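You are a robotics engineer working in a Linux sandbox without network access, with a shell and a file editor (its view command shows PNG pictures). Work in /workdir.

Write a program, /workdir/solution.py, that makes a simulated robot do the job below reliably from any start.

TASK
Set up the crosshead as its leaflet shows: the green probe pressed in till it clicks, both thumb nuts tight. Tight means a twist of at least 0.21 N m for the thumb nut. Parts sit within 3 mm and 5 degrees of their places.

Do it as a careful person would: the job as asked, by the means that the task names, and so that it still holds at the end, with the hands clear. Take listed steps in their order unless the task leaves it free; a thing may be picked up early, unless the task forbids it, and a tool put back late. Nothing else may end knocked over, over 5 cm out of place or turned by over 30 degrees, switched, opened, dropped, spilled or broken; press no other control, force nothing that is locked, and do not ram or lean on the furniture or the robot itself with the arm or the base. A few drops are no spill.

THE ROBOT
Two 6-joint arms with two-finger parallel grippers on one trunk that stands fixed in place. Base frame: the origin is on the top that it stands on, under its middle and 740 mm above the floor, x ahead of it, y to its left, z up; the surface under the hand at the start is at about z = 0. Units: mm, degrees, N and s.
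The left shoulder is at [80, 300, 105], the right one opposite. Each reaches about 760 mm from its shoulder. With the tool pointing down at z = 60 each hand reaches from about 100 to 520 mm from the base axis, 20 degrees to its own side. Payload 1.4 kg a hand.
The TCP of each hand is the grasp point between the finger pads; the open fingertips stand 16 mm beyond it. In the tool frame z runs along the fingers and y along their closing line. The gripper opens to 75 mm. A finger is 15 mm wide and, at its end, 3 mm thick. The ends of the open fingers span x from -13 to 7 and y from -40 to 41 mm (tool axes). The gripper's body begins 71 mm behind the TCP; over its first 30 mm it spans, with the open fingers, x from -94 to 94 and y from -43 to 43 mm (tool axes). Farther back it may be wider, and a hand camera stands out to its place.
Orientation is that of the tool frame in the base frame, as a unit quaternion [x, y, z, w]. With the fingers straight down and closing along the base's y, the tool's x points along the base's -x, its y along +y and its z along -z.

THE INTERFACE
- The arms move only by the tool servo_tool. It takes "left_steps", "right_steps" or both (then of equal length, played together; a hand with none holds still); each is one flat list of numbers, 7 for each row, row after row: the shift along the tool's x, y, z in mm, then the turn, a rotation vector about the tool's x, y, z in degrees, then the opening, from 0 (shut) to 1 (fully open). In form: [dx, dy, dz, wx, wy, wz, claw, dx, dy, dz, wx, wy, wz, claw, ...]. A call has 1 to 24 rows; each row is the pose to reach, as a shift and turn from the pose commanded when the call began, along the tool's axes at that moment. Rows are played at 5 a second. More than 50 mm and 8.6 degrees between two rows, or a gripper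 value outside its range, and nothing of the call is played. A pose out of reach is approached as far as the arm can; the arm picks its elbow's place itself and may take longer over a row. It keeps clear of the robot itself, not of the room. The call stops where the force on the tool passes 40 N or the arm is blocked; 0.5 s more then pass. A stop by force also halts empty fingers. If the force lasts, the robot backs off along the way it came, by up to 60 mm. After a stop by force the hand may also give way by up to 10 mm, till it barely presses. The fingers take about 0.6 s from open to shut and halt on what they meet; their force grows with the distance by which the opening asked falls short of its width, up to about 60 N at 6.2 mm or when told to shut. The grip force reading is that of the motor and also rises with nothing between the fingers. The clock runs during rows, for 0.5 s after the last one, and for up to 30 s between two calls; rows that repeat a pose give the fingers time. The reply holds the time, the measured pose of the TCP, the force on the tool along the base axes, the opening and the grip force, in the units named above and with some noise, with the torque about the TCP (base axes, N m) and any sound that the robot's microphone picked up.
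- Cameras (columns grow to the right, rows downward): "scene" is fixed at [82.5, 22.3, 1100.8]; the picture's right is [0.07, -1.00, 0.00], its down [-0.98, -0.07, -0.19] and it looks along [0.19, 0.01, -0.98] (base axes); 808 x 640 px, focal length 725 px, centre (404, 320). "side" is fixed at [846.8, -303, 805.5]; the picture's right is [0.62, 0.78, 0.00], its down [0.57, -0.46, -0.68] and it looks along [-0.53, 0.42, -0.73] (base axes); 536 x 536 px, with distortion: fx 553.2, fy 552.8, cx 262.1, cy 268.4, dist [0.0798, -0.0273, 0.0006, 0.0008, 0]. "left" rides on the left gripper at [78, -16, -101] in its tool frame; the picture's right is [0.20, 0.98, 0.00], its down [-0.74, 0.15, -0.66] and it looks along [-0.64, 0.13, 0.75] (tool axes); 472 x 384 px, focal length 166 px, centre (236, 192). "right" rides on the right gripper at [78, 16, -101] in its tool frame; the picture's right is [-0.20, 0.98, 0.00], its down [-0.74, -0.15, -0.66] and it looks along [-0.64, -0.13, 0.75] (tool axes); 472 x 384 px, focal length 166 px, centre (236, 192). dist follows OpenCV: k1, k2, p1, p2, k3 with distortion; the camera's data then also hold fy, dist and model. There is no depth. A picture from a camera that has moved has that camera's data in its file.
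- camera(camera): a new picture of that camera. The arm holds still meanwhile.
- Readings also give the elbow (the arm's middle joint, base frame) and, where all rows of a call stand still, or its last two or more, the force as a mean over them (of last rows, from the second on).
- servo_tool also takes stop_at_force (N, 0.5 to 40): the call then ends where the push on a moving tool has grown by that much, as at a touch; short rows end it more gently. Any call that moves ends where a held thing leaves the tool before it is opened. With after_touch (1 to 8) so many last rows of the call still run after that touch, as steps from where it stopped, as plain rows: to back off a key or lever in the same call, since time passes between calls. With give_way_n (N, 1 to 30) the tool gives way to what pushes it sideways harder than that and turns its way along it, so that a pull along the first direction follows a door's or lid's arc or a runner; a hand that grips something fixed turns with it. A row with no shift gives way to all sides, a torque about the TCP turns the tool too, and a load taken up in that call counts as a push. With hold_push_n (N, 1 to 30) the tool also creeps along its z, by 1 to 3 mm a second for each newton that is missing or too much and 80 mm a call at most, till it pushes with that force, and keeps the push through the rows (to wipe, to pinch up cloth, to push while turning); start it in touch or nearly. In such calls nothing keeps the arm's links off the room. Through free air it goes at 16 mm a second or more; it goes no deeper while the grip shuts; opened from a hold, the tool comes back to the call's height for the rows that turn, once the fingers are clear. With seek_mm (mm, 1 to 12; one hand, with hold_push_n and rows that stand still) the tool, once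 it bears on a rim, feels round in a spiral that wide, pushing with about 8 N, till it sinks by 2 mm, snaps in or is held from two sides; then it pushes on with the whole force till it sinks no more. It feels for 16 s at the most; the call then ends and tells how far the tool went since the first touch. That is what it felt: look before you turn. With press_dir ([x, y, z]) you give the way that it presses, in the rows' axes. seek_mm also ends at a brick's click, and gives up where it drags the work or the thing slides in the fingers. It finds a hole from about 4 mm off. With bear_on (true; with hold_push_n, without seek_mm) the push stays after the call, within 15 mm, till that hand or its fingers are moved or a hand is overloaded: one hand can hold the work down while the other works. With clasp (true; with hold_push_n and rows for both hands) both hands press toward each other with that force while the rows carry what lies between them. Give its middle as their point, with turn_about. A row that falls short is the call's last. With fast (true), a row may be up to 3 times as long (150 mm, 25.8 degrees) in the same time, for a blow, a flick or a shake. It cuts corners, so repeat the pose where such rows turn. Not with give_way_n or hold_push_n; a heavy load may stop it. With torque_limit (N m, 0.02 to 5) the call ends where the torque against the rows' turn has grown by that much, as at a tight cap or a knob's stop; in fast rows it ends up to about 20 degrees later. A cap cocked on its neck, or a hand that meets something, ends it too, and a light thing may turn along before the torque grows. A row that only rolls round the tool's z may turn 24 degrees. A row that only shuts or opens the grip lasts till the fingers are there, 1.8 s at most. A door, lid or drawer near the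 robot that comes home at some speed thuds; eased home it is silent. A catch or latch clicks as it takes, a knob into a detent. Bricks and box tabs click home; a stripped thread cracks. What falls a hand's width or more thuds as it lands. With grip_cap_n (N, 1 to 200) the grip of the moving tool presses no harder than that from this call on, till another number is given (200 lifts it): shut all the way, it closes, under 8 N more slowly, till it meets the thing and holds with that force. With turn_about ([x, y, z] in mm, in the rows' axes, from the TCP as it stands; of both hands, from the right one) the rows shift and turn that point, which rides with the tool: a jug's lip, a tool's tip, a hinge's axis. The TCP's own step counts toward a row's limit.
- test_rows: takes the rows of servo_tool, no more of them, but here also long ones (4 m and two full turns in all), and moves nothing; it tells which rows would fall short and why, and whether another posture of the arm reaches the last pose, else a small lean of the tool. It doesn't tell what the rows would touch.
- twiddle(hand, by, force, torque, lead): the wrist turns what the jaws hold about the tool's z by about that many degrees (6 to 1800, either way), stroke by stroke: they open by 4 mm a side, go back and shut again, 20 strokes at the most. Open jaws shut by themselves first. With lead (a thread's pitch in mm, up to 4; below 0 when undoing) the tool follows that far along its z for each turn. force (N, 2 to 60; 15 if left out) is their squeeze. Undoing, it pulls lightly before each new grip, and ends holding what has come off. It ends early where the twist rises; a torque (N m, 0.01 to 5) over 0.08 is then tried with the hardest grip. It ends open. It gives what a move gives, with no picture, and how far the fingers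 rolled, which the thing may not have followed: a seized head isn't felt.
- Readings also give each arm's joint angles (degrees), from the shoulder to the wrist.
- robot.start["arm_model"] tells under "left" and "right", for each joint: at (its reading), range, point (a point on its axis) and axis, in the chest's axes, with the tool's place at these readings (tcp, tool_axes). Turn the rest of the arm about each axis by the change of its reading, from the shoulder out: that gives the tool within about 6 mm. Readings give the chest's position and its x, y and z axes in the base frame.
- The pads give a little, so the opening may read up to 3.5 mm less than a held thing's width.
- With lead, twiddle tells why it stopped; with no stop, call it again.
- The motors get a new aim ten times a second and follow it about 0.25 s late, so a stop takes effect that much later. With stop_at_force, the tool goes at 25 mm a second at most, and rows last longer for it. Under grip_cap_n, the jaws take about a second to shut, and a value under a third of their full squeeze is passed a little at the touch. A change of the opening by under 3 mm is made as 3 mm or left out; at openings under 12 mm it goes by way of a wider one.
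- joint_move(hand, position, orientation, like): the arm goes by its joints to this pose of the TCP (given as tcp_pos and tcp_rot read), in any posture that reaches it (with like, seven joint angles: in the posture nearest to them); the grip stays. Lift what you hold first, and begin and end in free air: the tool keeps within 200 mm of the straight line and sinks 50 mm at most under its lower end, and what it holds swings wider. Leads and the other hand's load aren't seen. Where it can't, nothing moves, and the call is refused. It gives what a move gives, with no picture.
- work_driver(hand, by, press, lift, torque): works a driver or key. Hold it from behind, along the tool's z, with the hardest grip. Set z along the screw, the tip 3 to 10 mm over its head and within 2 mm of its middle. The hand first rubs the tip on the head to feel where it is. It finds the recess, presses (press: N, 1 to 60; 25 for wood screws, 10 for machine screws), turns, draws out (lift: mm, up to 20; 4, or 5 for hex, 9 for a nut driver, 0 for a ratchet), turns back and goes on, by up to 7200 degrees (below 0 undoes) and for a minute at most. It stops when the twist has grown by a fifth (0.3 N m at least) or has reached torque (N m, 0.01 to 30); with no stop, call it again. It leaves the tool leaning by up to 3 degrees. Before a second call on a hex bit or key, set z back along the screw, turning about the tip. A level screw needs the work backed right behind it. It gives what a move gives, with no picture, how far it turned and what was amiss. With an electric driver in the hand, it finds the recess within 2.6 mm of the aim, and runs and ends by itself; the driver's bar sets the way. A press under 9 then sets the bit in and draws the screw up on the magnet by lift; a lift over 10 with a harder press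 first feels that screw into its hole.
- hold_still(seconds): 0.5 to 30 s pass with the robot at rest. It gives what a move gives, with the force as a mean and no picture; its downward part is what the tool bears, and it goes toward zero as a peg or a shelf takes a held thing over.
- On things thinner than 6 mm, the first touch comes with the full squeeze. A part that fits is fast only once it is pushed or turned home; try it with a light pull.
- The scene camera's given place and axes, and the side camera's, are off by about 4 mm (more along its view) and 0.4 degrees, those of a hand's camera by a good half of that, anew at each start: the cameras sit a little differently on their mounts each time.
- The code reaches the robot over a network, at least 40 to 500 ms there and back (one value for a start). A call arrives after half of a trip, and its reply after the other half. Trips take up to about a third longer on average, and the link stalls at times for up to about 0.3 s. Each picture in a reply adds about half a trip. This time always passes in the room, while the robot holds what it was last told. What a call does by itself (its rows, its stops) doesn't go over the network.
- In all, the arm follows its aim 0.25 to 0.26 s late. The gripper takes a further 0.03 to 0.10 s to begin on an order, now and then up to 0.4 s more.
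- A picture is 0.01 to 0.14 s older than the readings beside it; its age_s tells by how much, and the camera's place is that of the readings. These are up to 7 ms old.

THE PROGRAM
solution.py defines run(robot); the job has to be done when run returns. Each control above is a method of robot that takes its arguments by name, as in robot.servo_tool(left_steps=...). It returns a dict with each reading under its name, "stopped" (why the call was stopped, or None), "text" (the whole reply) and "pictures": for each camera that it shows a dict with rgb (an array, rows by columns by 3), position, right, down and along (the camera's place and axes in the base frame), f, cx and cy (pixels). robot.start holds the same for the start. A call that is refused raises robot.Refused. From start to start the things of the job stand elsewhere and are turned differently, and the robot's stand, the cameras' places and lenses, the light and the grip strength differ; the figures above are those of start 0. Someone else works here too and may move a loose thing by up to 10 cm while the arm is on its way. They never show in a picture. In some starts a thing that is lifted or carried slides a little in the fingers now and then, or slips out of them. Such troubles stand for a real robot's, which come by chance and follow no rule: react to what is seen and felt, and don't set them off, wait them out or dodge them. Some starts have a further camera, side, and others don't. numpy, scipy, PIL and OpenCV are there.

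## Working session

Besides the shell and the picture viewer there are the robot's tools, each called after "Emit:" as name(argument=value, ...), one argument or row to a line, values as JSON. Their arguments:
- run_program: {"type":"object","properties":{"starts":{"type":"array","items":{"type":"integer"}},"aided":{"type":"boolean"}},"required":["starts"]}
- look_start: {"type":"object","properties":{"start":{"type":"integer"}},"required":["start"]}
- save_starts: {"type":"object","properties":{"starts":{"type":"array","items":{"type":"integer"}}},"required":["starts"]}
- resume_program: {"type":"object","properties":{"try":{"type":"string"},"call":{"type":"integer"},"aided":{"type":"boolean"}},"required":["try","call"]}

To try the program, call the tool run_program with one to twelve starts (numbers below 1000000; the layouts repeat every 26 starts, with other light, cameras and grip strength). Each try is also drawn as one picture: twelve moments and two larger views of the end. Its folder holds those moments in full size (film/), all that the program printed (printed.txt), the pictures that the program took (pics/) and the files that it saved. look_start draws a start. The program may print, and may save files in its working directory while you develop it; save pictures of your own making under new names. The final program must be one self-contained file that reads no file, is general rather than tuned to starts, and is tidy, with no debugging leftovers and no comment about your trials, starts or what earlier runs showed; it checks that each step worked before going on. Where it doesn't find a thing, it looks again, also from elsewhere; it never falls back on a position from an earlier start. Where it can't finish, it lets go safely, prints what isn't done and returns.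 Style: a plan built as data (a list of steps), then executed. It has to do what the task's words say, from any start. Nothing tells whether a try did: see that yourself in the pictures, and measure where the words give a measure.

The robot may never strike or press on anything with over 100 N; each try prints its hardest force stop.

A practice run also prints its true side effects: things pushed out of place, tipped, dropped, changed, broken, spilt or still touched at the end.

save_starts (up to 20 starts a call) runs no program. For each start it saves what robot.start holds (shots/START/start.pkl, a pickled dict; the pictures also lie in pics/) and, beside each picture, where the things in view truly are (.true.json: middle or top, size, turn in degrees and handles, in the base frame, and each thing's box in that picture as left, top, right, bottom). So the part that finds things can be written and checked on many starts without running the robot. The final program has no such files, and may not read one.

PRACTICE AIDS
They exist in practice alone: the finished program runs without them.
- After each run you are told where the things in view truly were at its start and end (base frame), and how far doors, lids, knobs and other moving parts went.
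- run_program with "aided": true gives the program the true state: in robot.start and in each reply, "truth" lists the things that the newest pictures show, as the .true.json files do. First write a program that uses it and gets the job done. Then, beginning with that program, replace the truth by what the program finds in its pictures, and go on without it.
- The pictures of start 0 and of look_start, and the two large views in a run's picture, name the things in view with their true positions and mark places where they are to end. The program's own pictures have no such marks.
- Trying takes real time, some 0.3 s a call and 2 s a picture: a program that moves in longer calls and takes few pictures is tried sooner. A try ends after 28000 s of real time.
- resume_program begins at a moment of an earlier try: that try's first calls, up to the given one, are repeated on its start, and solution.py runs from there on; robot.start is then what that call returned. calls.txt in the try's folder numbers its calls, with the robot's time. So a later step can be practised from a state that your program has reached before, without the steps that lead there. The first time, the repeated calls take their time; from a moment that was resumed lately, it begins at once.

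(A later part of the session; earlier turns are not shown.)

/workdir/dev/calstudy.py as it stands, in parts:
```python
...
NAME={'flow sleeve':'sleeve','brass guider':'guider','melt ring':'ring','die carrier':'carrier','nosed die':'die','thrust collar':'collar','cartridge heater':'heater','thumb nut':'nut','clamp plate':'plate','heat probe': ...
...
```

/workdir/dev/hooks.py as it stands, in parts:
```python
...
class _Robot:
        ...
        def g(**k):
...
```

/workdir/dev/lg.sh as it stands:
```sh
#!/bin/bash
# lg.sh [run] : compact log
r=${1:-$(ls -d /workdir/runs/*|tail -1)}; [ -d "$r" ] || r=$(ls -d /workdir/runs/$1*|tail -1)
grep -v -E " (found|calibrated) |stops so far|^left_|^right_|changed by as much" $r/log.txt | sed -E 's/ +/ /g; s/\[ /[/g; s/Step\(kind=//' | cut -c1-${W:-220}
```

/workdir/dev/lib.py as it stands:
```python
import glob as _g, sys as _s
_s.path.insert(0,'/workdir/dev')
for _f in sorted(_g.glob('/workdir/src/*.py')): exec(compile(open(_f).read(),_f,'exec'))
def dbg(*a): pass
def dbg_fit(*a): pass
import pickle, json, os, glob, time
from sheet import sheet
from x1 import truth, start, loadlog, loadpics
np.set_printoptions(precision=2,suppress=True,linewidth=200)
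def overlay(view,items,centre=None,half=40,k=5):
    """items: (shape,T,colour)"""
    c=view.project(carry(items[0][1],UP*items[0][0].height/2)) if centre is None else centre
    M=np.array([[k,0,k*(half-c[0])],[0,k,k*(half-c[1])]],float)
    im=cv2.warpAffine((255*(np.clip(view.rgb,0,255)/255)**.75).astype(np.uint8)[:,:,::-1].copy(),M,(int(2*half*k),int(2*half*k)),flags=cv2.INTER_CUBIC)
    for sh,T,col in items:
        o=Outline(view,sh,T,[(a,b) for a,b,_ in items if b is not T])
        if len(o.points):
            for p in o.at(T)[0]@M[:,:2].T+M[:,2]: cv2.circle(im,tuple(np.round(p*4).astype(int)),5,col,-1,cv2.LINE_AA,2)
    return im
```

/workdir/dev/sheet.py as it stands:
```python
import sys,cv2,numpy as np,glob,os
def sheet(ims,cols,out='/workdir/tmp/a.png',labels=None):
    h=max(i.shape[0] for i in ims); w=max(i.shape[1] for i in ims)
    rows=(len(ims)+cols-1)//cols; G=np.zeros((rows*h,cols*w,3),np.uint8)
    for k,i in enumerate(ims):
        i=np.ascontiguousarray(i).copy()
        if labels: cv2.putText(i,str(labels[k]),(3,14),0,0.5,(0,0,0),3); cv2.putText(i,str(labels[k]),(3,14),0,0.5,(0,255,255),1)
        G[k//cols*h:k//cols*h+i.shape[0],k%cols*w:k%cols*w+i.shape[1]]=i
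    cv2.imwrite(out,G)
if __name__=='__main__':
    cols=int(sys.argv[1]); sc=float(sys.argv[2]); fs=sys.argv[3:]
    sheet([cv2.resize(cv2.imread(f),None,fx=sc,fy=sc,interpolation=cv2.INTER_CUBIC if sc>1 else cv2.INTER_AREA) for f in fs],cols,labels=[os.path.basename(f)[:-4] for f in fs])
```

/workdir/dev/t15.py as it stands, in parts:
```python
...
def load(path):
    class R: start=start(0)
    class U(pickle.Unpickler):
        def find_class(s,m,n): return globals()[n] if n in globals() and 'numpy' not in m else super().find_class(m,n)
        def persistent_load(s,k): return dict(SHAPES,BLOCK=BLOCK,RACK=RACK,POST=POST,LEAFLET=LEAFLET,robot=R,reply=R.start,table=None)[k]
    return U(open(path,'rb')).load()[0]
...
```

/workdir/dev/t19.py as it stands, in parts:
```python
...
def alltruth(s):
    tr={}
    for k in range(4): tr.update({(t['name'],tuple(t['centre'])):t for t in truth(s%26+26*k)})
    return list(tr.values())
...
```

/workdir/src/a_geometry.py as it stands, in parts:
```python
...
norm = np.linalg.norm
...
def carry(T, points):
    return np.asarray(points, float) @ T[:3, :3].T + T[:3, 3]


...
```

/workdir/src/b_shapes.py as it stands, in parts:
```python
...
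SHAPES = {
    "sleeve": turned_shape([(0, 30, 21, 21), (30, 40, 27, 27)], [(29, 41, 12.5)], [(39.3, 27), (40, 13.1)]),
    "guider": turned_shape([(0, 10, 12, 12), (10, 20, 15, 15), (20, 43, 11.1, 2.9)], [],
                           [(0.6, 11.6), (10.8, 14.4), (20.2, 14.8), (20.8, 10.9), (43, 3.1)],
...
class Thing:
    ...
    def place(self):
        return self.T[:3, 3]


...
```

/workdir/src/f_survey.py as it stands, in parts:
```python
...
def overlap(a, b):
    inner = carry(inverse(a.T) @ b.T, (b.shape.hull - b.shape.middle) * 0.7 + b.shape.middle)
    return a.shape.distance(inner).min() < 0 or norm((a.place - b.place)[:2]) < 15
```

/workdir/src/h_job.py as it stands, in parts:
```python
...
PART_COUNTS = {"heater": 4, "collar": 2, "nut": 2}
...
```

```bash
cd /workdir; W=130 dev/lg.sh 026_start0 | awk '$1>=303 && $1<=334' | grep -v -E "swept|locate" | head -40; cat > dev/t20.py <<'E'
from lib import *
from calstudy import NAME
import sys
for cam in ('scene','side'):
    miss=[];wrong=[];n=0;tins=[];low=[]
    for f in glob.glob('/workdir/tmp/cand_*.pkl'):
        s=int(f.split('_')[1][:-4]); ag,found,vis,tn=pickle.load(open(f,'rb'))[cam]; got=[]
        from t19 import alltruth
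        tr=[t for t in alltruth(s) if t['name'] in NAME]
        for sc,k,T in found:
            t=Thing(k,SHAPES[k],T); t.sc=sc
            if sc>.3 and not any(overlap(g,t) for g in got) and sum(g.kind==k for g in got)<PART_COUNTS.get(k,1): got.append(t)
        near=lambda g,t: norm(carry(g.T,g.shape.middle)[:2]-t['centre'][:2])<(12 if ag>.5 else 25) and NAME[t['name']]==g.kind
        for t in vis:
            n+=1; m=[g for g in got if near(g,t)]
            if not m: miss.append('%s/%d'%(NAME[t['name']],s))
            else: low.append((round(m[0].sc,2),m[0].kind,s))
        wrong+=[(round(g.sc,2),g.kind,s,[NAME[t['name']] for t in tr if norm(g.place[:2]-t['centre'][:2])<25] or g.place[:2].round().astype(int).tolist()) for g in got if not any(near(g,t) for t in tr)]
    f=lambda a:' '.join('/'.join(map(str,x)) for x in a).replace("'",'').replace(', ',',')
    print(cam,n,'miss',len(miss),*sorted(miss)[:60]); print('low',f(sorted(low)[:25])); print('wrong',len(wrong),f(sorted(wrong)[::-1][:24]))
E
sleep 200; ls tmp/cand* | wc -l; cd dev; python t20.py
```

```text
303 t401 TRUTH heat probe [282. 122. 105.] 0
303 t401 #111 grip probe agree 0.77 n 98 [-0.34 -0.41 -0.07 -0.03 -0.06 -0. ]
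305 t403 TRUTH heat probe [285. 126. 97.] 0
306 t404 above 0 0 [-0.39 0.2 3.8 ]
307 t406 peck [1.57 -1.91 0.62] [0.08 0.53 -3.9 -0.26 -0.53 -0.15]
308 t407 sank [1.01 -1.73 0.09] [-0.38 -1.35 -4.36 0.35 0.03 0.22]
309 t407 TRUTH heat probe [286. 124. 93.] 1
309 t407 stopped at [2.32 -1.19 24.79]
309 t407 #114 grip probe agree 0.81 n 92 [0.79 0.34 0.01 0.02 0.16 0. ]
309 t407 slid [4.75 -0.68 -0.02]
313 t410 above 0 0 [0.34 0.02 2.84]
314 t411 peck [1.72 0.28 -2.4 ] [-0.4 0.27 -1.71 -0.16 -0.3 -0.14]
315 t413 sank [0.61 0.14 -7.27] [-2.15 0.56 -2.43 -0.04 -0.26 -0. ]
317 t415 sank [0.83 0.33 -8.73] [-0.42 -0.44 -4.92 0.1 -0.1 0.09]
319 t417 sank [0.7 0.18 -9.19] [0.56 -0.04 -4.69 0.05 0.14 0.02]
320 t417 TRUTH heat probe [282. 125. 84.] 2
321 t419 rocked [-3.22 0.07 7.39]
322 t420 rocked [-1.01 -1.06 7.5 ]
323 t421 rocked [-0.6 -0.1 7.3]
324 t422 rocked [-1.94 1.27 6.56]
325 t423 rocked [-1.99 0.06 6.75]
327 t425 TRUTH heat probe [283. 125. 77.] 1
327 t425 stopped at [0.46 0.31 8.24]
328 t426 pressed 8 [-0.93 -0.2 -0.86] [-0.2 0.03 -7.75 0.01 -0.06 0.03] [-0.5 -0.3 8.1]
329 t427 pressed 12 [-3.24 -0.25 -1.96] [-0.15 0.33 -12.46 -0.08 -0.23 -0.03] [-0.6 1.5 11.7]
330 t428 pressed 16 [-4.09 -0.05 -3.44] [-0.71 0.2 -15.47 -0.03 -0.15 -0. ] [1.4 -0.4 14.6]
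331 t429 pressed 20 [-5.7 0.21 -6.23] [-0.64 0.57 -18.7 -0.07 -0.07 -0.04] [0.8 -0.2 16.1]
332 t431 pressed 24 [-7.66 1.23 -9.2 ] [-0.04 -0.05 -22.3 0.08 0.15 0.04] [2.3 0.1 23.1]
333 t432 KEY servo_tool heard snap
333 t432 pressed 28 [-8.92 0.93 -16.63] [-2.07 1.19 -22.53 0. 0.19 -0.04] [3.7 -2.1 22.9]
334 t434 seat probe [-0.11 -0.1 0.3 ]
104
scene 1226 miss 9 heater/42 heater/45 heater/45 heater/52 nut/30 nut/42 nut/45 probe/45 sleeve/45
low 0.39/plate/40 0.51/collar/78 0.54/nut/15 0.57/ring/15 0.61/heater/68 0.61/ring/66 0.62/heater/94 0.63/heater/87 0.65/die/50 0.68/heater/1 0.68/heater/9 0.68/ring/86 0.69/heater/79 0.69/heater/100 0.7/die/43 0.7/heater/22 0.7/heater/87 0.71/heater/13 0.71/heater/61 0.71/heater/73 0.71/ring/80 0.72/heater/51 0.72/ring/4 0.72/ring/6 0.72/ring/67
wrong 141 0.92/probe/45/[probe] 0.83/heater/44/[586,30] 0.8/heater/70/[584,33] 0.8/carrier/45/[sleeve] 0.77/heater/82/[583,37] 0.75/heater/52/[738,-77] 0.73/heater/78/[589,-81] 0.73/heater/29/[630,-138] 0.72/heater/50/[671,131] 0.72/heater/30/[587,36] 0.71/heater/45/[heater] 0.71/heater/40/[352,179] 0.7/heater/45/[heater] 0.7/heater/20/[754,-139] 0.7/heater/4/[761,-370] 0.7/die/45/[collar] 0.69/heater/58/[740,-137] 0.68/heater/92/[636,-91] 0.68/heater/24/[691,130] 0.67/heater/102/[720,110] 0.67/heater/14/[351,178] 0.66/sleeve/12/[657,-292] 0.65/heater/76/[659,117] 0.65/heater/56/[572,38]
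side 1198 miss 122 carrier/56 carrier/98 collar/56 collar/60 collar/7 collar/8 die/17 die/43 die/46 die/95 guider/12 guider/2 guider/69 guider/87 guider/88 heater/0 heater/1 heater/100 heater/100 heater/103 heater/11 heater/13 heater/16 heater/16 heater/17 heater/17 heater/18 heater/19 heater/19 heater/2 heater/2 heater/20 heater/21 heater/22 heater/22 heater/22 heater/24 heater/26 heater/27 heater/27 heater/28 heater/30 heater/30 heater/32 heater/33 heater/34 heater/34 heater/37 heater/39 heater/4 heater/4 heater/40 heater/41 heater/41 heater/42 heater/44 heater/47 heater/48 heater/50 heater/50
low 0.34/guider/72 0.36/plate/84 0.38/guider/19 0.42/probe/72 0.42/sleeve/72 0.45/nut/29 0.46/guider/59 0.47/nut/6 0.48/nut/58 0.49/plate/8 0.5/die/94 0.51/carrier/32 0.51/guider/28 0.51/plate/39 0.52/collar/18 0.52/nut/3 0.54/ring/66 0.55/plate/24 0.55/plate/97 0.57/plate/13 0.58/guider/35 0.6/plate/75 0.61/guider/0 0.61/guider/90 0.61/nut/85
wrong 255 1.05/probe/52/[probe] 1.03/probe/2/[probe] 1.0/heater/14/[heater] 0.97/probe/18/[probe] 0.96/probe/98/[probe] 0.93/probe/102/[probe] 0.89/probe/84/[probe] 0.88/probe/29/[probe] 0.88/carrier/99/[sleeve] 0.85/heater/97/[250,173] 0.85/heater/89/[322,-465] 0.83/heater/93/[heater] 0.82/probe/30/[probe] 0.81/heater/99/[heater] 0.8/heater/7/[heater] 0.8/collar/31/[155,137] 0.79/heater/100/[heater] 0.79/heater/28/[heater] 0.79/heater/26/[heater] 0.79/collar/61/[heater] 0.78/heater/85/[heater] 0.78/heater/72/[heater] 0.78/heater/65/[heater] 0.78/heater/39/[812,257]
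```

```bash
cd /workdir && wc -l src/*.py dev/*.py && cat src/a_geometry.py src/b_shapes.py
```

```text
   103 src/a_geometry.py
   146 src/b_shapes.py
   157 src/c_sight.py
   126 src/d_kinematics.py
   248 src/e_arm.py
   156 src/f_survey.py
    74 src/g_planning.py
   580 src/h_job.py
    25 src/z_plan.py
     7 dev/build.py
    23 dev/cal2.py
     7 dev/cal3.py
    29 dev/cal4.py
    30 dev/calstudy.py
     4 dev/e1.py
    21 dev/e2.py
    36 dev/e3.py
     9 dev/ed.py
    18 dev/fake.py
    41 dev/fit2.py
    56 dev/fit3.py
    44 dev/fitparts.py
    67 dev/hooks.py
    19 dev/lib.py
    12 dev/sheet.py
    14 dev/t1.py
    25 dev/t10.py
    20 dev/t11.py
     8 dev/t12.py
    12 dev/t13.py
    14 dev/t14.py
    33 dev/t15.py
     6 dev/t16.py
    24 dev/t17.py
    21 dev/t18.py
    34 dev/t19.py
    48 dev/t2.py
    20 dev/t20.py
    17 dev/t3.py
    20 dev/t4.py
    29 dev/t5.py
    15 dev/t6.py
     9 dev/t7.py
    10 dev/t8.py
    22 dev/t9.py
    17 dev/tw.py
    72 dev/x0.py
    40 dev/x1.py
    66 dev/x2.py
    20 dev/zoom.py
  2654 total
"""Sets up the extrusion crosshead as its leaflet shows.

Units are mm, degrees, N and s. A pose is a 4 x 4 matrix in the base frame.
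"""
import functools
import itertools
import re
from dataclasses import dataclass, field

import cv2
import numpy as np
from scipy.optimize import least_squares
from scipy.spatial.transform import Rotation

# ---------------------------------------------------------------- geometry

UP = np.array([0.0, 0.0, 1.0])
norm = np.linalg.norm


def unit(v):
    return v / np.maximum(norm(v, axis=-1, keepdims=True), 1e-9)


def about(axis, degrees):
    """Rotation matrices about a coordinate axis (0, 1 or 2), for one angle or many."""
    a = np.radians(degrees)
    i, j = (axis + 1) % 3, (axis + 2) % 3
    R = np.zeros(np.shape(a) + (3, 3))
    R[..., axis, axis] = 1
    R[..., i, i] = R[..., j, j] = np.cos(a)
    R[..., j, i] = np.sin(a)
    R[..., i, j] = -np.sin(a)
    return R


def pose(R=np.eye(3), p=(0, 0, 0)):
    T = np.zeros(np.broadcast_shapes(np.shape(R)[:-2], np.shape(p)[:-1]) + (4, 4))
    T[..., :3, :3], T[..., :3, 3], T[..., 3, 3] = R, p, 1
    return T


def inverse(T):
    return np.linalg.inv(T)


def carry(T, points):
    return np.asarray(points, float) @ T[:3, :3].T + T[:3, 3]


def twist(d):
    """The pose of a shift and a rotation vector in degrees."""
    return pose(cv2.Rodrigues(np.radians(np.asarray(d[3:6], float)))[0], d[:3])


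def untwist(T):
    turn = Rotation.from_matrix(T[..., :3, :3]).as_rotvec(degrees=True)
    return np.concatenate([T[..., :3, 3], turn], -1)


def shifted(T, shift):
    return pose(T[:3, :3], T[:3, 3] + shift)


def raised(T, height):
    return pose(p=height * UP) @ T


def turned(T, rotation, point):
    """T turned by a rotation of the base frame about a point."""
    return pose(rotation @ T[:3, :3], point + rotation @ (T[:3, 3] - point))


def between(A, B, share):
    return A @ twist(untwist(inverse(A) @ B) * share)


def aligning(a, b):
    """The smallest rotation that takes direction a to direction b."""
    axis = np.cross(a, b)
    return cv2.Rodrigues(unit(axis) * np.arctan2(norm(axis), a @ b))[0]


def angle(a, b):
    return float(np.degrees(np.arctan2(norm(np.cross(a, b)), a @ b)))


def to_segment(points, a, b):
    share = np.clip(((points - a) * (b - a)).sum(-1) / ((b - a) ** 2).sum(-1), 0, 1)
    return norm(points - a - share[..., None] * (b - a), axis=-1)


def bearing(v):
    return float(np.degrees(np.arctan2(v[1], v[0])))


def flat(x, y, yaw=0.0, z=0.0):
    return pose(about(2, yaw), (x, y, z))


def spokes(count):
    a = np.arange(count) * 2 * np.pi / count
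    return np.stack([np.cos(a), np.sin(a), 0 * a], 1)
# ---------------------------------------------------------------- shapes


@dataclass
class Shape:
    """A solid made of upright cones and boxes, with the edges by which it is seen.

    A rim's or an outline's last number tells whether the picture is brighter
    outside it (1), inside it (-1) or either (0).
    """

    cones: tuple = ()     # x, y, z0, z1, r0, r1
    boxes: tuple = ()     # x, y, z0, z1, half x, half y
    bores: tuple = ()     # x, y, z0, z1, r
    rims: tuple = ()      # x, y, z, r, contrast
    outlines: tuple = ()  # z, half x, half y, contrast
    flanks: tuple = ()    # z0, z1, r0, r1
    spacing: float = 2.5

    def __post_init__(self):
        edges = [(np.zeros((0, 3)), np.zeros((0, 3)), 0)]
        for x, y, z, r, contrast in self.rims:
            out = spokes(int(np.clip(6.3 * r / self.spacing, 10, 48)))
            edges.append(((x, y, z) + r * out, np.cross(UP, out), contrast))
        for z, a, b, contrast in self.outlines:
            for out, half, length in zip(spokes(4), (a, b, a, b), (b, a, b, a)):
                along = np.cross(UP, out)
                s = np.linspace(2 - length, length - 2, int(length / self.spacing))[:, None]
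                edges.append((z * UP + half * out + s * along, along + 0 * s, contrast))
        self.points = np.vstack([e[0] for e in edges])
        self.tangents = np.vstack([e[1] for e in edges])
        self.contrasts = np.concatenate([np.full(len(e[0]), e[2]) for e in edges])
        self.radius = max([np.hypot(c[0], c[1]) + max(c[4:]) for c in self.cones]
                          + [np.hypot(abs(b[0]) + b[4], abs(b[1]) + b[5]) for b in self.boxes])
        self.height = max(s[3] for s in (*self.cones, *self.boxes))
        self.middle, self.reach = UP * self.height / 2, np.hypot(self.radius, self.height / 2)
        self.hull = np.vstack(
            [(x, y, z) + r * spokes(8) for x, y, z0, z1, r0, r1 in self.cones for z, r in ((z0, r0), (z1, r1))]
            + [list(itertools.product(x + np.linspace(-a, a, 7), (y - b, y, y + b), (z0, z1)))
               for x, y, z0, z1, a, b in self.boxes])

    def distance(self, points):
        """How far points of the shape's frame lie outside it."""
        x, y, z = np.moveaxis(points, -1, 0)
        d = np.full(x.shape, 1e3)
        for cx, cy, z0, z1, r0, r1 in self.cones:
            r = r0 + (r1 - r0) * np.clip((z - z0) / (z1 - z0), 0, 1)
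            d = np.minimum(d, corner(np.hypot(x - cx, y - cy) - r, np.maximum(z0 - z, z - z1)))
        for cx, cy, z0, z1, a, b in self.boxes:
            side = corner(np.abs(x - cx) - a, np.abs(y - cy) - b)
            d = np.minimum(d, corner(side, np.maximum(z0 - z, z - z1)))
        for cx, cy, z0, z1, r in self.bores:
            d = np.maximum(d, -np.maximum(np.hypot(x - cx, y - cy) - r, np.maximum(z0 - z, z - z1)))
        return d

    def edges(self, eye):
        """Edge points, their tangents and contrasts, as seen from a point of the shape's frame."""
        points, tangents = [self.points], [self.tangents]
        for z0, z1, r0, r1 in self.flanks:
            slope = (r1 - r0) / (z1 - z0)
            cosine = (r0 + slope * (eye[2] - z0)) / max(np.hypot(eye[0], eye[1]), 1e-6)
            if abs(cosine) >= 1:
                continue
            s = np.linspace(1, z1 - z0 - 1, max(2, int(1.3 * (z1 - z0) / self.spacing)))[:, None]
            for sign in (1, -1):
                out = about(2, bearing(eye) + sign * np.degrees(np.arccos(cosine)))[:, 0]
                points.append((r0 + slope * s) * out + (z0 + s) * UP)
                tangents.append(unit(UP + slope * out) + 0 * s)
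        points = np.vstack(points)
        return points, np.vstack(tangents), np.r_[self.contrasts, np.zeros(len(points) - len(self.points))]


def corner(a, b):
    return np.hypot(np.maximum(a, 0), np.maximum(b, 0)) + np.minimum(np.maximum(a, b), 0)


def turned_shape(steps, bores=(), rims=(), flanks=(), spacing=2.0):
    """A shape of revolution: steps are (z0, z1, r0, r1), bores (z0, z1, r), rims (z, r)."""
    return Shape(cones=[(0, 0, *s) for s in steps], bores=[(0, 0, *b) for b in bores],
                 rims=[(0, 0, z, r, 0) for z, r in rims], flanks=flanks, spacing=spacing)


TOP = 70.0
STUD_TOP = TOP + 80
HEATER_HOLES = [(40, 40), (40, -40), (-40, 40), (-40, -40)]
STUDS = [(0, 42), (0, -42)]
PROBE_HOLE = (-42, 0)

BLOCK = Shape(
    cones=[(x, y, TOP, STUD_TOP, 4, 4) for x, y in STUDS],
    boxes=[(0, 0, 0, 10, 73, 85.3), (0, 0, 0, TOP, 58, 58), (75, 0, 12, TOP - 2, 17, 26)],
    bores=[(0, 0, TOP - 30, TOP + 1, 21.7), (*PROBE_HOLE, TOP - 26, TOP + 1, 2.6)]
    + [(x, y, TOP - 38, TOP + 1, 5) for x, y in HEATER_HOLES],
    rims=[(0, 0, TOP, 21.7, 1), (*PROBE_HOLE, TOP, 2.56, 1)]
    + [(x, y, TOP, 4.92, 1) for x, y in HEATER_HOLES],
    outlines=[(TOP, 58, 58, -1), (10, 73, 85.3, 0)])

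SHAPES = {
    "sleeve": turned_shape([(0, 30, 21, 21), (30, 40, 27, 27)], [(29, 41, 12.5)], [(39.3, 27), (40, 13.1)]),
    "guider": turned_shape([(0, 10, 12, 12), (10, 20, 15, 15), (20, 43, 11.1, 2.9)], [],
                           [(0.6, 11.6), (10.8, 14.4), (20.2, 14.8), (20.8, 10.9), (43, 3.1)],
                           [(0, 10, 12, 12), (10, 20, 14.7, 14.7), (20, 43, 11.1, 3)]),
    "ring": turned_shape([(0, 16, 27, 27)], [(-1, 17, 15.6)], [(0.4, 26.8), (0.2, 15.7), (15.5, 26.9), (16, 15.9)],
                         [(0, 16, 26.7, 26.7)]),
    "carrier": turned_shape([(0, 5, 15, 15), (5, 22, 27, 27)], [(-1, 23, 11.5), (12, 23, 16.5)],
                            [(5.7, 26.3), (21.7, 26.7), (21.7, 16.3)], [(5, 22, 26.6, 26.6)]),
    "die": turned_shape([(0, 17, 16, 16), (17, 26, 9, 9)], [], [(17, 16), (26, 8.6), (26, 2.3)]),
    "heater": turned_shape([(0, 37, 4.8, 4.8), (37, 58, 8, 8)], [], [(0.8, 4.7), (37.9, 8), (57.4, 8.1), (58.4, 4.5)],
                           [(1, 37, 4.85, 4.85), (38, 57, 8, 8)], 1.5),
    "probe": turned_shape([(0, 2, 1.1, 2.3), (2, 24, 2.3, 2.3), (24, 46, 6.8, 6.8)], [], [(0, 1.1), (24.1, 6.8), (46, 6.8)],
                          [(2, 24, 2.25, 2.25), (24, 46, 6.9, 6.9)], 1.5),
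    "plate": Shape(boxes=[(0, 0, 0, 10, 58, 21)], bores=[(0, 0, -1, 11, 10.5), (42, 0, -1, 11, 4.6), (-42, 0, -1, 11, 4.6)],
                   rims=[(0, 0, 10, 10.5, 0), (42, 0, 10, 4.6, 0), (-42, 0, 10, 4.6, 0)],
                   outlines=[(10, 58, 21, 0), (0, 58, 21, 0)]),
    "collar": turned_shape([(0, 9, 11, 11)], [(-1, 10, 4.4)], [(8.8, 11), (9, 4.4)], spacing=1.5),
    "nut": turned_shape([(0, 4, 8, 8), (4, 14, 15, 15)], [(-1, 15, 4)], [(5.5, 14), (13.7, 14.5), (14.5, 3.9)],
                        [(4, 13, 14.5, 14.5)]),
}

RACK = Shape(boxes=[(0, 0, 0, 46, 20, 108)])
POST = turned_shape([(0, 45, 50, 50), (45, 1000, 30, 30)])
ARM_BASE = turned_shape([(0, 135, 45, 45)])
TIN = turned_shape([(0, 62, 40, 40)])
LEAFLET = Shape(boxes=[(75, 0, 0, 328, 75, 210)])


@dataclass(eq=False)
class Thing:
    kind: str
    shape: Shape
    T: np.ndarray
    fitted: bool = False

    @property
    def place(self):
        return self.T[:3, 3]


def clearance(spheres, things):
    """For each set of spheres (x, y, z, r) the least gap to the table and the things, 40 at most."""
    centres, radii = spheres[..., :3].reshape(-1, 3), spheres[..., 3].ravel()
    gap = np.minimum(centres[:, 2] - radii, 40)
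    for thing in things:
        near = norm(centres - carry(thing.T, thing.shape.middle), axis=1) < thing.shape.reach + radii + 40
        gap[near] = np.minimum(gap[near], thing.shape.distance(carry(inverse(thing.T), centres[near])) - radii[near])
    return gap.reshape(spheres.shape[:-1]).min(-1)
```

```bash
cd /workdir && cat src/c_sight.py src/d_kinematics.py
```

```text
# ---------------------------------------------------------------- pictures


def sample(image, uv, mode=cv2.INTER_LINEAR):
    """The image's values at an array of pixel positions."""
    shape = uv.shape[:-1]
    uv = uv.reshape(-1, 2).astype(np.float32)
    grid = np.resize(uv, (len(uv) // 1024 + 1, 1024, 2))
    values = cv2.remap(image, grid, None, mode, borderMode=cv2.BORDER_REPLICATE)
    return values.reshape((-1,) + image.shape[2:])[:len(uv)].reshape(shape + image.shape[2:])


def camera_pose(picture):
    u, _, v = np.linalg.svd(np.array([picture[k] for k in ("right", "down", "along")], float).T)
    return pose(u @ v, picture["position"])


class View:
    """A picture, the best known pose of its camera, and the solids that hide part of it."""

    def __init__(self, picture, T, hiders=()):
        self.T, self.hiders = T, list(hiders)
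        self.focal = np.array([picture["f"], picture.get("fy", picture["f"])])
        self.centre = np.array([picture["cx"], picture["cy"]]) - 0.5
        rgb = np.asarray(picture["rgb"], np.float32)
        if picture.get("dist") is not None:
            K = np.array([[self.focal[0], 0, self.centre[0]], [0, self.focal[1], self.centre[1]], [0, 0, 1]])
            rgb = cv2.undistort(rgb, K, np.array(picture["dist"], float))
        self.rgb = cv2.GaussianBlur(rgb, (0, 0), 0.6)
        r, g, b = np.moveaxis(self.rgb, -1, 0)
        self.tones = np.dstack([(r + g + b) / 3, 1.3 * (r - g), 0.6 * (r + g) - 1.2 * b])
        self.size = np.array(rgb.shape[1::-1])

    def pixels(self, points):
        """Pixel positions of points of the camera's frame."""
        return self.centre + self.focal * points[..., :2] / np.maximum(points[..., 2:], 1)

    def project(self, points):
        return self.pixels(carry(inverse(self.T), points))

    def inside(self, uv, border=3):
        return ((uv > border) & (uv < self.size - 1 - border)).all(-1)

    def on_level(self, uv, z):
        """Where the rays through pixels meet a level plane."""
        rays = np.concatenate([(uv - self.centre) / self.focal, np.ones_like(uv[..., :1])], -1) @ self.T[:3, :3].T
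        return self.T[:3, 3] + rays * (z - self.T[2, 3]) / np.minimum(rays[..., 2:], -1e-3)

    def hidden(self, points, solids, margin):
        """Which points of the base frame lie behind one of the solids, given as (shape, pose)."""
        eye = self.T[:3, 3]
        rays, length = unit(eye - points), norm(eye - points, axis=1)
        found = np.zeros(len(points), bool)
        for shape, T in solids:
            middle, reach = carry(T, shape.middle), shape.reach + max(margin, 0)
            along = ((middle - points) * rays).sum(1)
            near = (norm(middle - points - along[:, None] * rays, axis=1) < reach) & (along > -reach) & ~found
            if near.any():
                s = along[near, None] + np.arange(-reach, reach, 2.0)
                d = shape.distance(carry(inverse(T), points[near, None] + s[..., None] * rays[near, None]))
                found[near] = ((d < np.minimum(margin, s / 3 - 0.7)) & (s > 0) & (s < length[near, None] - 20)).any(1)
        return found


@dataclass
class Fit:
    """Where a shape was seen, and how well its edges agreed with the picture."""

    T: np.ndarray
    shift: np.ndarray
    agreement: float
    count: int
    information: np.ndarray


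class Outline:
    """The edges of a shape that a view should show if the shape stood near a pose."""

    def __init__(self, view, shape, T, others=()):
        points, tangents, contrasts = shape.edges(carry(inverse(T), view.T[:3, 3]))
        placed = carry(T, points)
        seen = view.inside(view.project(placed)) & ~view.hidden(placed, [(shape, T)], -0.3)
        seen &= ~view.hidden(placed, [*view.hiders, *others], 1.5)
        self.view, self.points, self.tangents, self.contrasts = view, points[seen], tangents[seen], contrasts[seen]

    def at(self, T):
        """Pixel positions and normals of the edges, for one pose of the shape or many."""
        M = inverse(self.view.T) @ T
        R = np.swapaxes(M[..., :3, :3], -1, -2)
        points = self.points @ R + M[..., None, :3, 3]
        uv = self.view.pixels(points)
        along = unit(self.view.pixels(points + 0.1 * self.tangents @ R) - uv)
        return uv, np.stack([-along[..., 1], along[..., 0]], -1)

    def strength(self, step):
        """Edge strength of steps in tone across the edges (first axis: the edges)."""
        contrast = self.contrasts.reshape((-1,) + (1,) * (step.ndim - 2))
        return np.where(contrast == 0, norm(step, axis=-1), contrast * step[..., 0])

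    def scores(self, poses, blur):
        """How well each pose lays the edges on steps of the picture, from 0 to 1."""
        tones = cv2.GaussianBlur(self.view.tones, (0, 0), blur)
        uv, normal = (np.swapaxes(a, 0, 1) for a in self.at(poses))
        along = normal[..., ::-1] * (1, -1)
        across, beside = (sample(tones, uv + blur * d) - sample(tones, uv - blur * d) for d in (normal, along))
        return np.tanh(np.maximum(self.strength(across) - norm(beside, axis=-1), 0) / 18).mean(0)

    def measure(self, T, reach):
        """For each edge point the offset of the nearest clear step, and whether there is one."""
        uv, normal = self.at(T)
        s = np.arange(-reach - 1, reach + 1.01, 0.5)
        tones = sample(self.view.tones, uv[:, None] + normal[:, None] * s[:, None], cv2.INTER_CUBIC)
        g, s = self.strength(tones[:, 2:] - tones[:, :-2]), s[2:-2]
        before, peak, after = g[:, :-2], g[:, 1:-1], g[:, 2:]
        merit = np.where((peak >= before) & (peak > after), np.minimum(peak, 12 + 0.3 * peak), 0)
        i, k = np.arange(len(g)), (merit * np.exp(-(s / reach) ** 2)).argmax(1)
        before, peak, after = before[i, k], peak[i, k], after[i, k]
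        offset = s[k] + 0.25 * np.clip((before - after) / np.minimum(before - 2 * peak + after, -1e-6), -1, 1)
        return uv + normal * offset[:, None], normal, np.where(merit[i, k] > 4, np.minimum(peak / 15, 1), 0)


def fit_shape(view, shape, T, spread, pivot=None, start=None, others=(), reaches=(3, 2, 1.5, 1.5)):
    """Fits a shape's edges to a view.

    The shape is expected at T, give or take `spread` along and about the axes of `pivot`.
    """
    pivot = T if pivot is None else pivot
    tail, spread = inverse(pivot) @ T, np.maximum(spread, 1e-3)
    x = np.zeros(6) if start is None else untwist(inverse(pivot) @ start @ inverse(tail))
    outline = Outline(view, shape, pivot @ twist(x) @ tail, others)
    if len(outline.points) < 12:
        return Fit(T, x, 0.0, 0, np.zeros((6, 6)))
    for reach in reaches:
        target, normal, weight = outline.measure(pivot @ twist(x) @ tail, reach)
        for scale in (reach / 2, reach / 3, reach / 4):
            poses = np.array([pivot @ twist(x + d) @ tail for d in np.vstack([np.zeros(6), 0.01 * np.eye(6)])])
            errors = ((outline.at(poses)[0] - target) * normal).sum(-1)
            error, J = errors[0], (errors[1:] - errors[0]).T / 0.01
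            w = weight / (1 + (error / scale) ** 2) ** 2
            information = J.T @ (w[:, None] * J)
            x = x - np.linalg.solve(information + np.diag(spread ** -2.0), J.T @ (w * error) + x / spread ** 2)
    agreement = float(np.mean(np.sqrt(weight) * (np.abs(error) < 0.7)))
    return Fit(pivot @ twist(x) @ tail, x, agreement, len(error), information)


def search_shape(view, shape, T, spread, guesses, blur=1.2, tries=3, **options):
    """Fits a shape from the best few of many guessed poses."""
    outline = Outline(view, shape, T, options.get("others", ()))
    if len(outline.points) < 12:
        return Fit(T, np.zeros(6), 0.0, 0, np.zeros((6, 6)))
    scores, middles = outline.scores(guesses, blur), view.project(guesses[:, :3, 3])
    fits = []
    for _ in range(tries):
        best = scores.argmax()
        fits.append(fit_shape(view, shape, T, spread, start=guesses[best], **options))
        scores[norm(middles - middles[best], axis=1) < 2.5 * blur] = -1
    return max(fits, key=lambda f: f.agreement * min(1, f.count / (0.7 * len(outline.points))))
# ---------------------------------------------------------------- the arm's build

SHOULDER_OUT, UPPER_ARM, FOREARM, WRIST = 20.0, 264.0, np.array([-60.0, 0.0, 245.0]), 74.0
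HAND = np.array([44.05, 0.0, 166.3])
OPENING = 75.0
MOVING_JOINTS = [0, 1, 3, 4, 5, 6]


class Chain:
    """Forward and inverse kinematics of one arm, for one posture or many."""

    def __init__(self, start, side):
        model = start["arm_model"][side]
        self.sign = float(np.sign(model["axis"][0][2]))
        self.base = np.round([*model["point"][0][:2], start["chest position"][2]])
        self.low, self.high = np.array(model["range"])[MOVING_JOINTS].T

    def links(self, q):
        """The shoulder, elbow and wrist points and the tool's pose."""
        q = np.moveaxis(np.asarray(q, float), -1, 0)
        turn = about(2, self.sign * q[0])
        shoulder = self.base + SHOULDER_OUT * turn[..., 0]
        elbow = shoulder + UPPER_ARM * (turn @ about(1, q[1]))[..., 2]
        wrist = elbow + turn @ about(1, q[1] + q[2]) @ FOREARM
        pitched = turn @ about(1, q[1] + q[2] + q[3])
        R = pitched @ about(0, self.sign * (q[4] - 90)) @ about(2, self.sign * q[5])
        return shoulder, elbow, wrist, pose(R, wrist + WRIST * pitched[..., 2] + R @ HAND)

    def forward(self, q):
        return self.links(q)[3]

    def backward(self, T):
        """The joint angles for a tool pose; NaN where the arm is too short."""
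        R = T[..., :3, :3]
        x, y, z = np.moveaxis(T[..., :3, 3] - R @ HAND - self.base, -1, 0)
        turn = np.degrees(np.arctan2(y, x))
        M = about(2, -turn) @ R
        yaw = np.degrees(np.arcsin(np.clip(-M[..., 1, 2], -1, 1)))
        pitch = (np.degrees(np.arctan2(M[..., 0, 2], M[..., 2, 2])) + 45) % 360 - 45
        rest = about(0, -yaw) @ about(1, -pitch) @ M
        roll = np.degrees(np.arctan2(rest[..., 1, 0], rest[..., 0, 0]))
        out = np.hypot(x, y) - SHOULDER_OUT - WRIST * np.sin(np.radians(pitch))
        up = z - WRIST * np.cos(np.radians(pitch))
        fore = norm(FOREARM)
        cosine = (out ** 2 + up ** 2 - UPPER_ARM ** 2 - fore ** 2) / (2 * UPPER_ARM * fore)
        bend = np.arccos(np.where(np.abs(cosine) < 1, cosine, np.nan))
        lean = np.degrees(np.arctan2(out, up) - np.arctan2(fore * np.sin(bend), UPPER_ARM + fore * np.cos(bend)))
        elbow = np.degrees(bend + np.arctan2(-FOREARM[0], FOREARM[2]))
        return np.stack([self.sign * turn, lean, elbow, pitch - lean - elbow,
                         90 + self.sign * yaw, self.sign * roll], -1)

    def slack(self, q):
        """Degrees left to the nearest end of a joint's range or to a straight elbow."""
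        room = np.minimum(np.minimum(q - self.low, self.high - q).min(-1), (q[..., 2] - 16) / 3)
        return np.where(np.isnan(room), -90.0, room)

    def self_gap(self, q):
        """Roughly how far the hand keeps from where the robot would halt it for its own or the parked arm."""
        shoulder, elbow, wrist, T = self.links(q)
        neighbour = self.base[:2] * (1, -1)
        gaps = [norm(wrist[..., :2] - neighbour, axis=-1) - 130]
        for x, y, z, radius in ((80, 18 * self.sign, -138, 41), (-34, 0, -82, 97)):
            centre = (T @ (x, y, z, 1))[..., :3]
            gaps += [to_segment(centre, shoulder, elbow) - radius - 35,
                     to_segment(centre, self.base * (1, 1, 0), self.base) - radius - 33,
                     norm(centre[..., :2], axis=-1) - radius, norm(centre[..., :2] - neighbour, axis=-1) - radius - 50]
        return np.min(gaps, 0)


TIP = 16.0
FINGER = np.array([(-66, -94, 13, 38), (-52, -94, 12, 30), (-40, -62, 11, 22), (-20, -38, 9, 14),
                   (0, -20, 7.5, 7.5), (TIP, -6, 6.5, 3)])  # z, back edge, front edge, thickness
FINGER_EDGES = [((5.6, 2.7, 16), (6.1, 7.4, -12), 12), ((-5.2, 0, 16), (-19.2, 0, 0), 8),
                ((-19.2, 0, 0), (-26.9, 0, -12), 5), ((5.6, 0, 16), (5.6, 2.7, 16), 2), ((5.6, 0, 16), (-5.2, 0, 16), 4)]


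class Jaws:
    """The palm and the fingers at some opening, as a shape in the tool's frame."""

    middle, reach = np.array([-35.0, 0.0, -45.0]), 110.0

    def __init__(self, opening):
        self.half = opening / 2

    @staticmethod
    def profile(z):
        return [np.interp(z, FINGER[:, 0], FINGER[:, k]) for k in (1, 2, 3)]

    def distance(self, points):
        x, y, z = np.moveaxis(points, -1, 0)
        back, front, thickness = self.profile(z)
        out = np.abs(y) - self.half
        across = np.where(z < FINGER[0, 0], np.abs(y) - 45, np.maximum(-out, out - thickness))
        return np.maximum.reduce([0.75 * (back - x), x - front, across, z - TIP, -100 - z])

    def spheres(self, camera_side):
        """Spheres (x, y, z, r) that hold the whole hand with its camera."""
        found = [(x, y, -86, 25) for x in (-76, -42, -8) for y in (-27, 0, 27)]
        found += [(-44, 0, -120, 38), (-44, 0, -160, 42), (74, 16 * camera_side, -105, 28)]
        found += [(x, 0.2 * x * camera_side, -114, 12) for x in (12, 30, 48)]
        for z in (14.5, 11, 6, 0, -7, -15, -25, -37, -51):
            back, front, thickness = self.profile(z)
            r = thickness / 2
            found += [(x, side * (self.half + r), z, r + (14.5 - z) / 20)
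                      for x in np.linspace(back + r, front - r, 5) for side in (1, -1)]
        return np.array(found, float)


class Fingertips(Jaws):
    """The fingers' outline near their ends, as the hand's camera sees it."""

    def distance(self, points):
        return np.full(points.shape[:-1], 1e3)

    def edges(self, eye):
        points, tangents = [], []
        for (a, b, count), side in itertools.product(FINGER_EDGES, (1, -1)):
            a, b = (np.add((a, b), (0, self.half, 0)) * (1, side, 1))
            points.append(a + (np.arange(count)[:, None] + 0.5) / count * (b - a))
            tangents += [unit(b - a)] * count
        return np.vstack(points), np.array(tangents), np.zeros(len(tangents))


def tool_turn(tilt, heading):
    """The tool's axes with a level closing line, the fingers leaning by `tilt` toward `heading`."""
    return about(2, heading) @ about(1, 180 - np.asarray(tilt, float))
```

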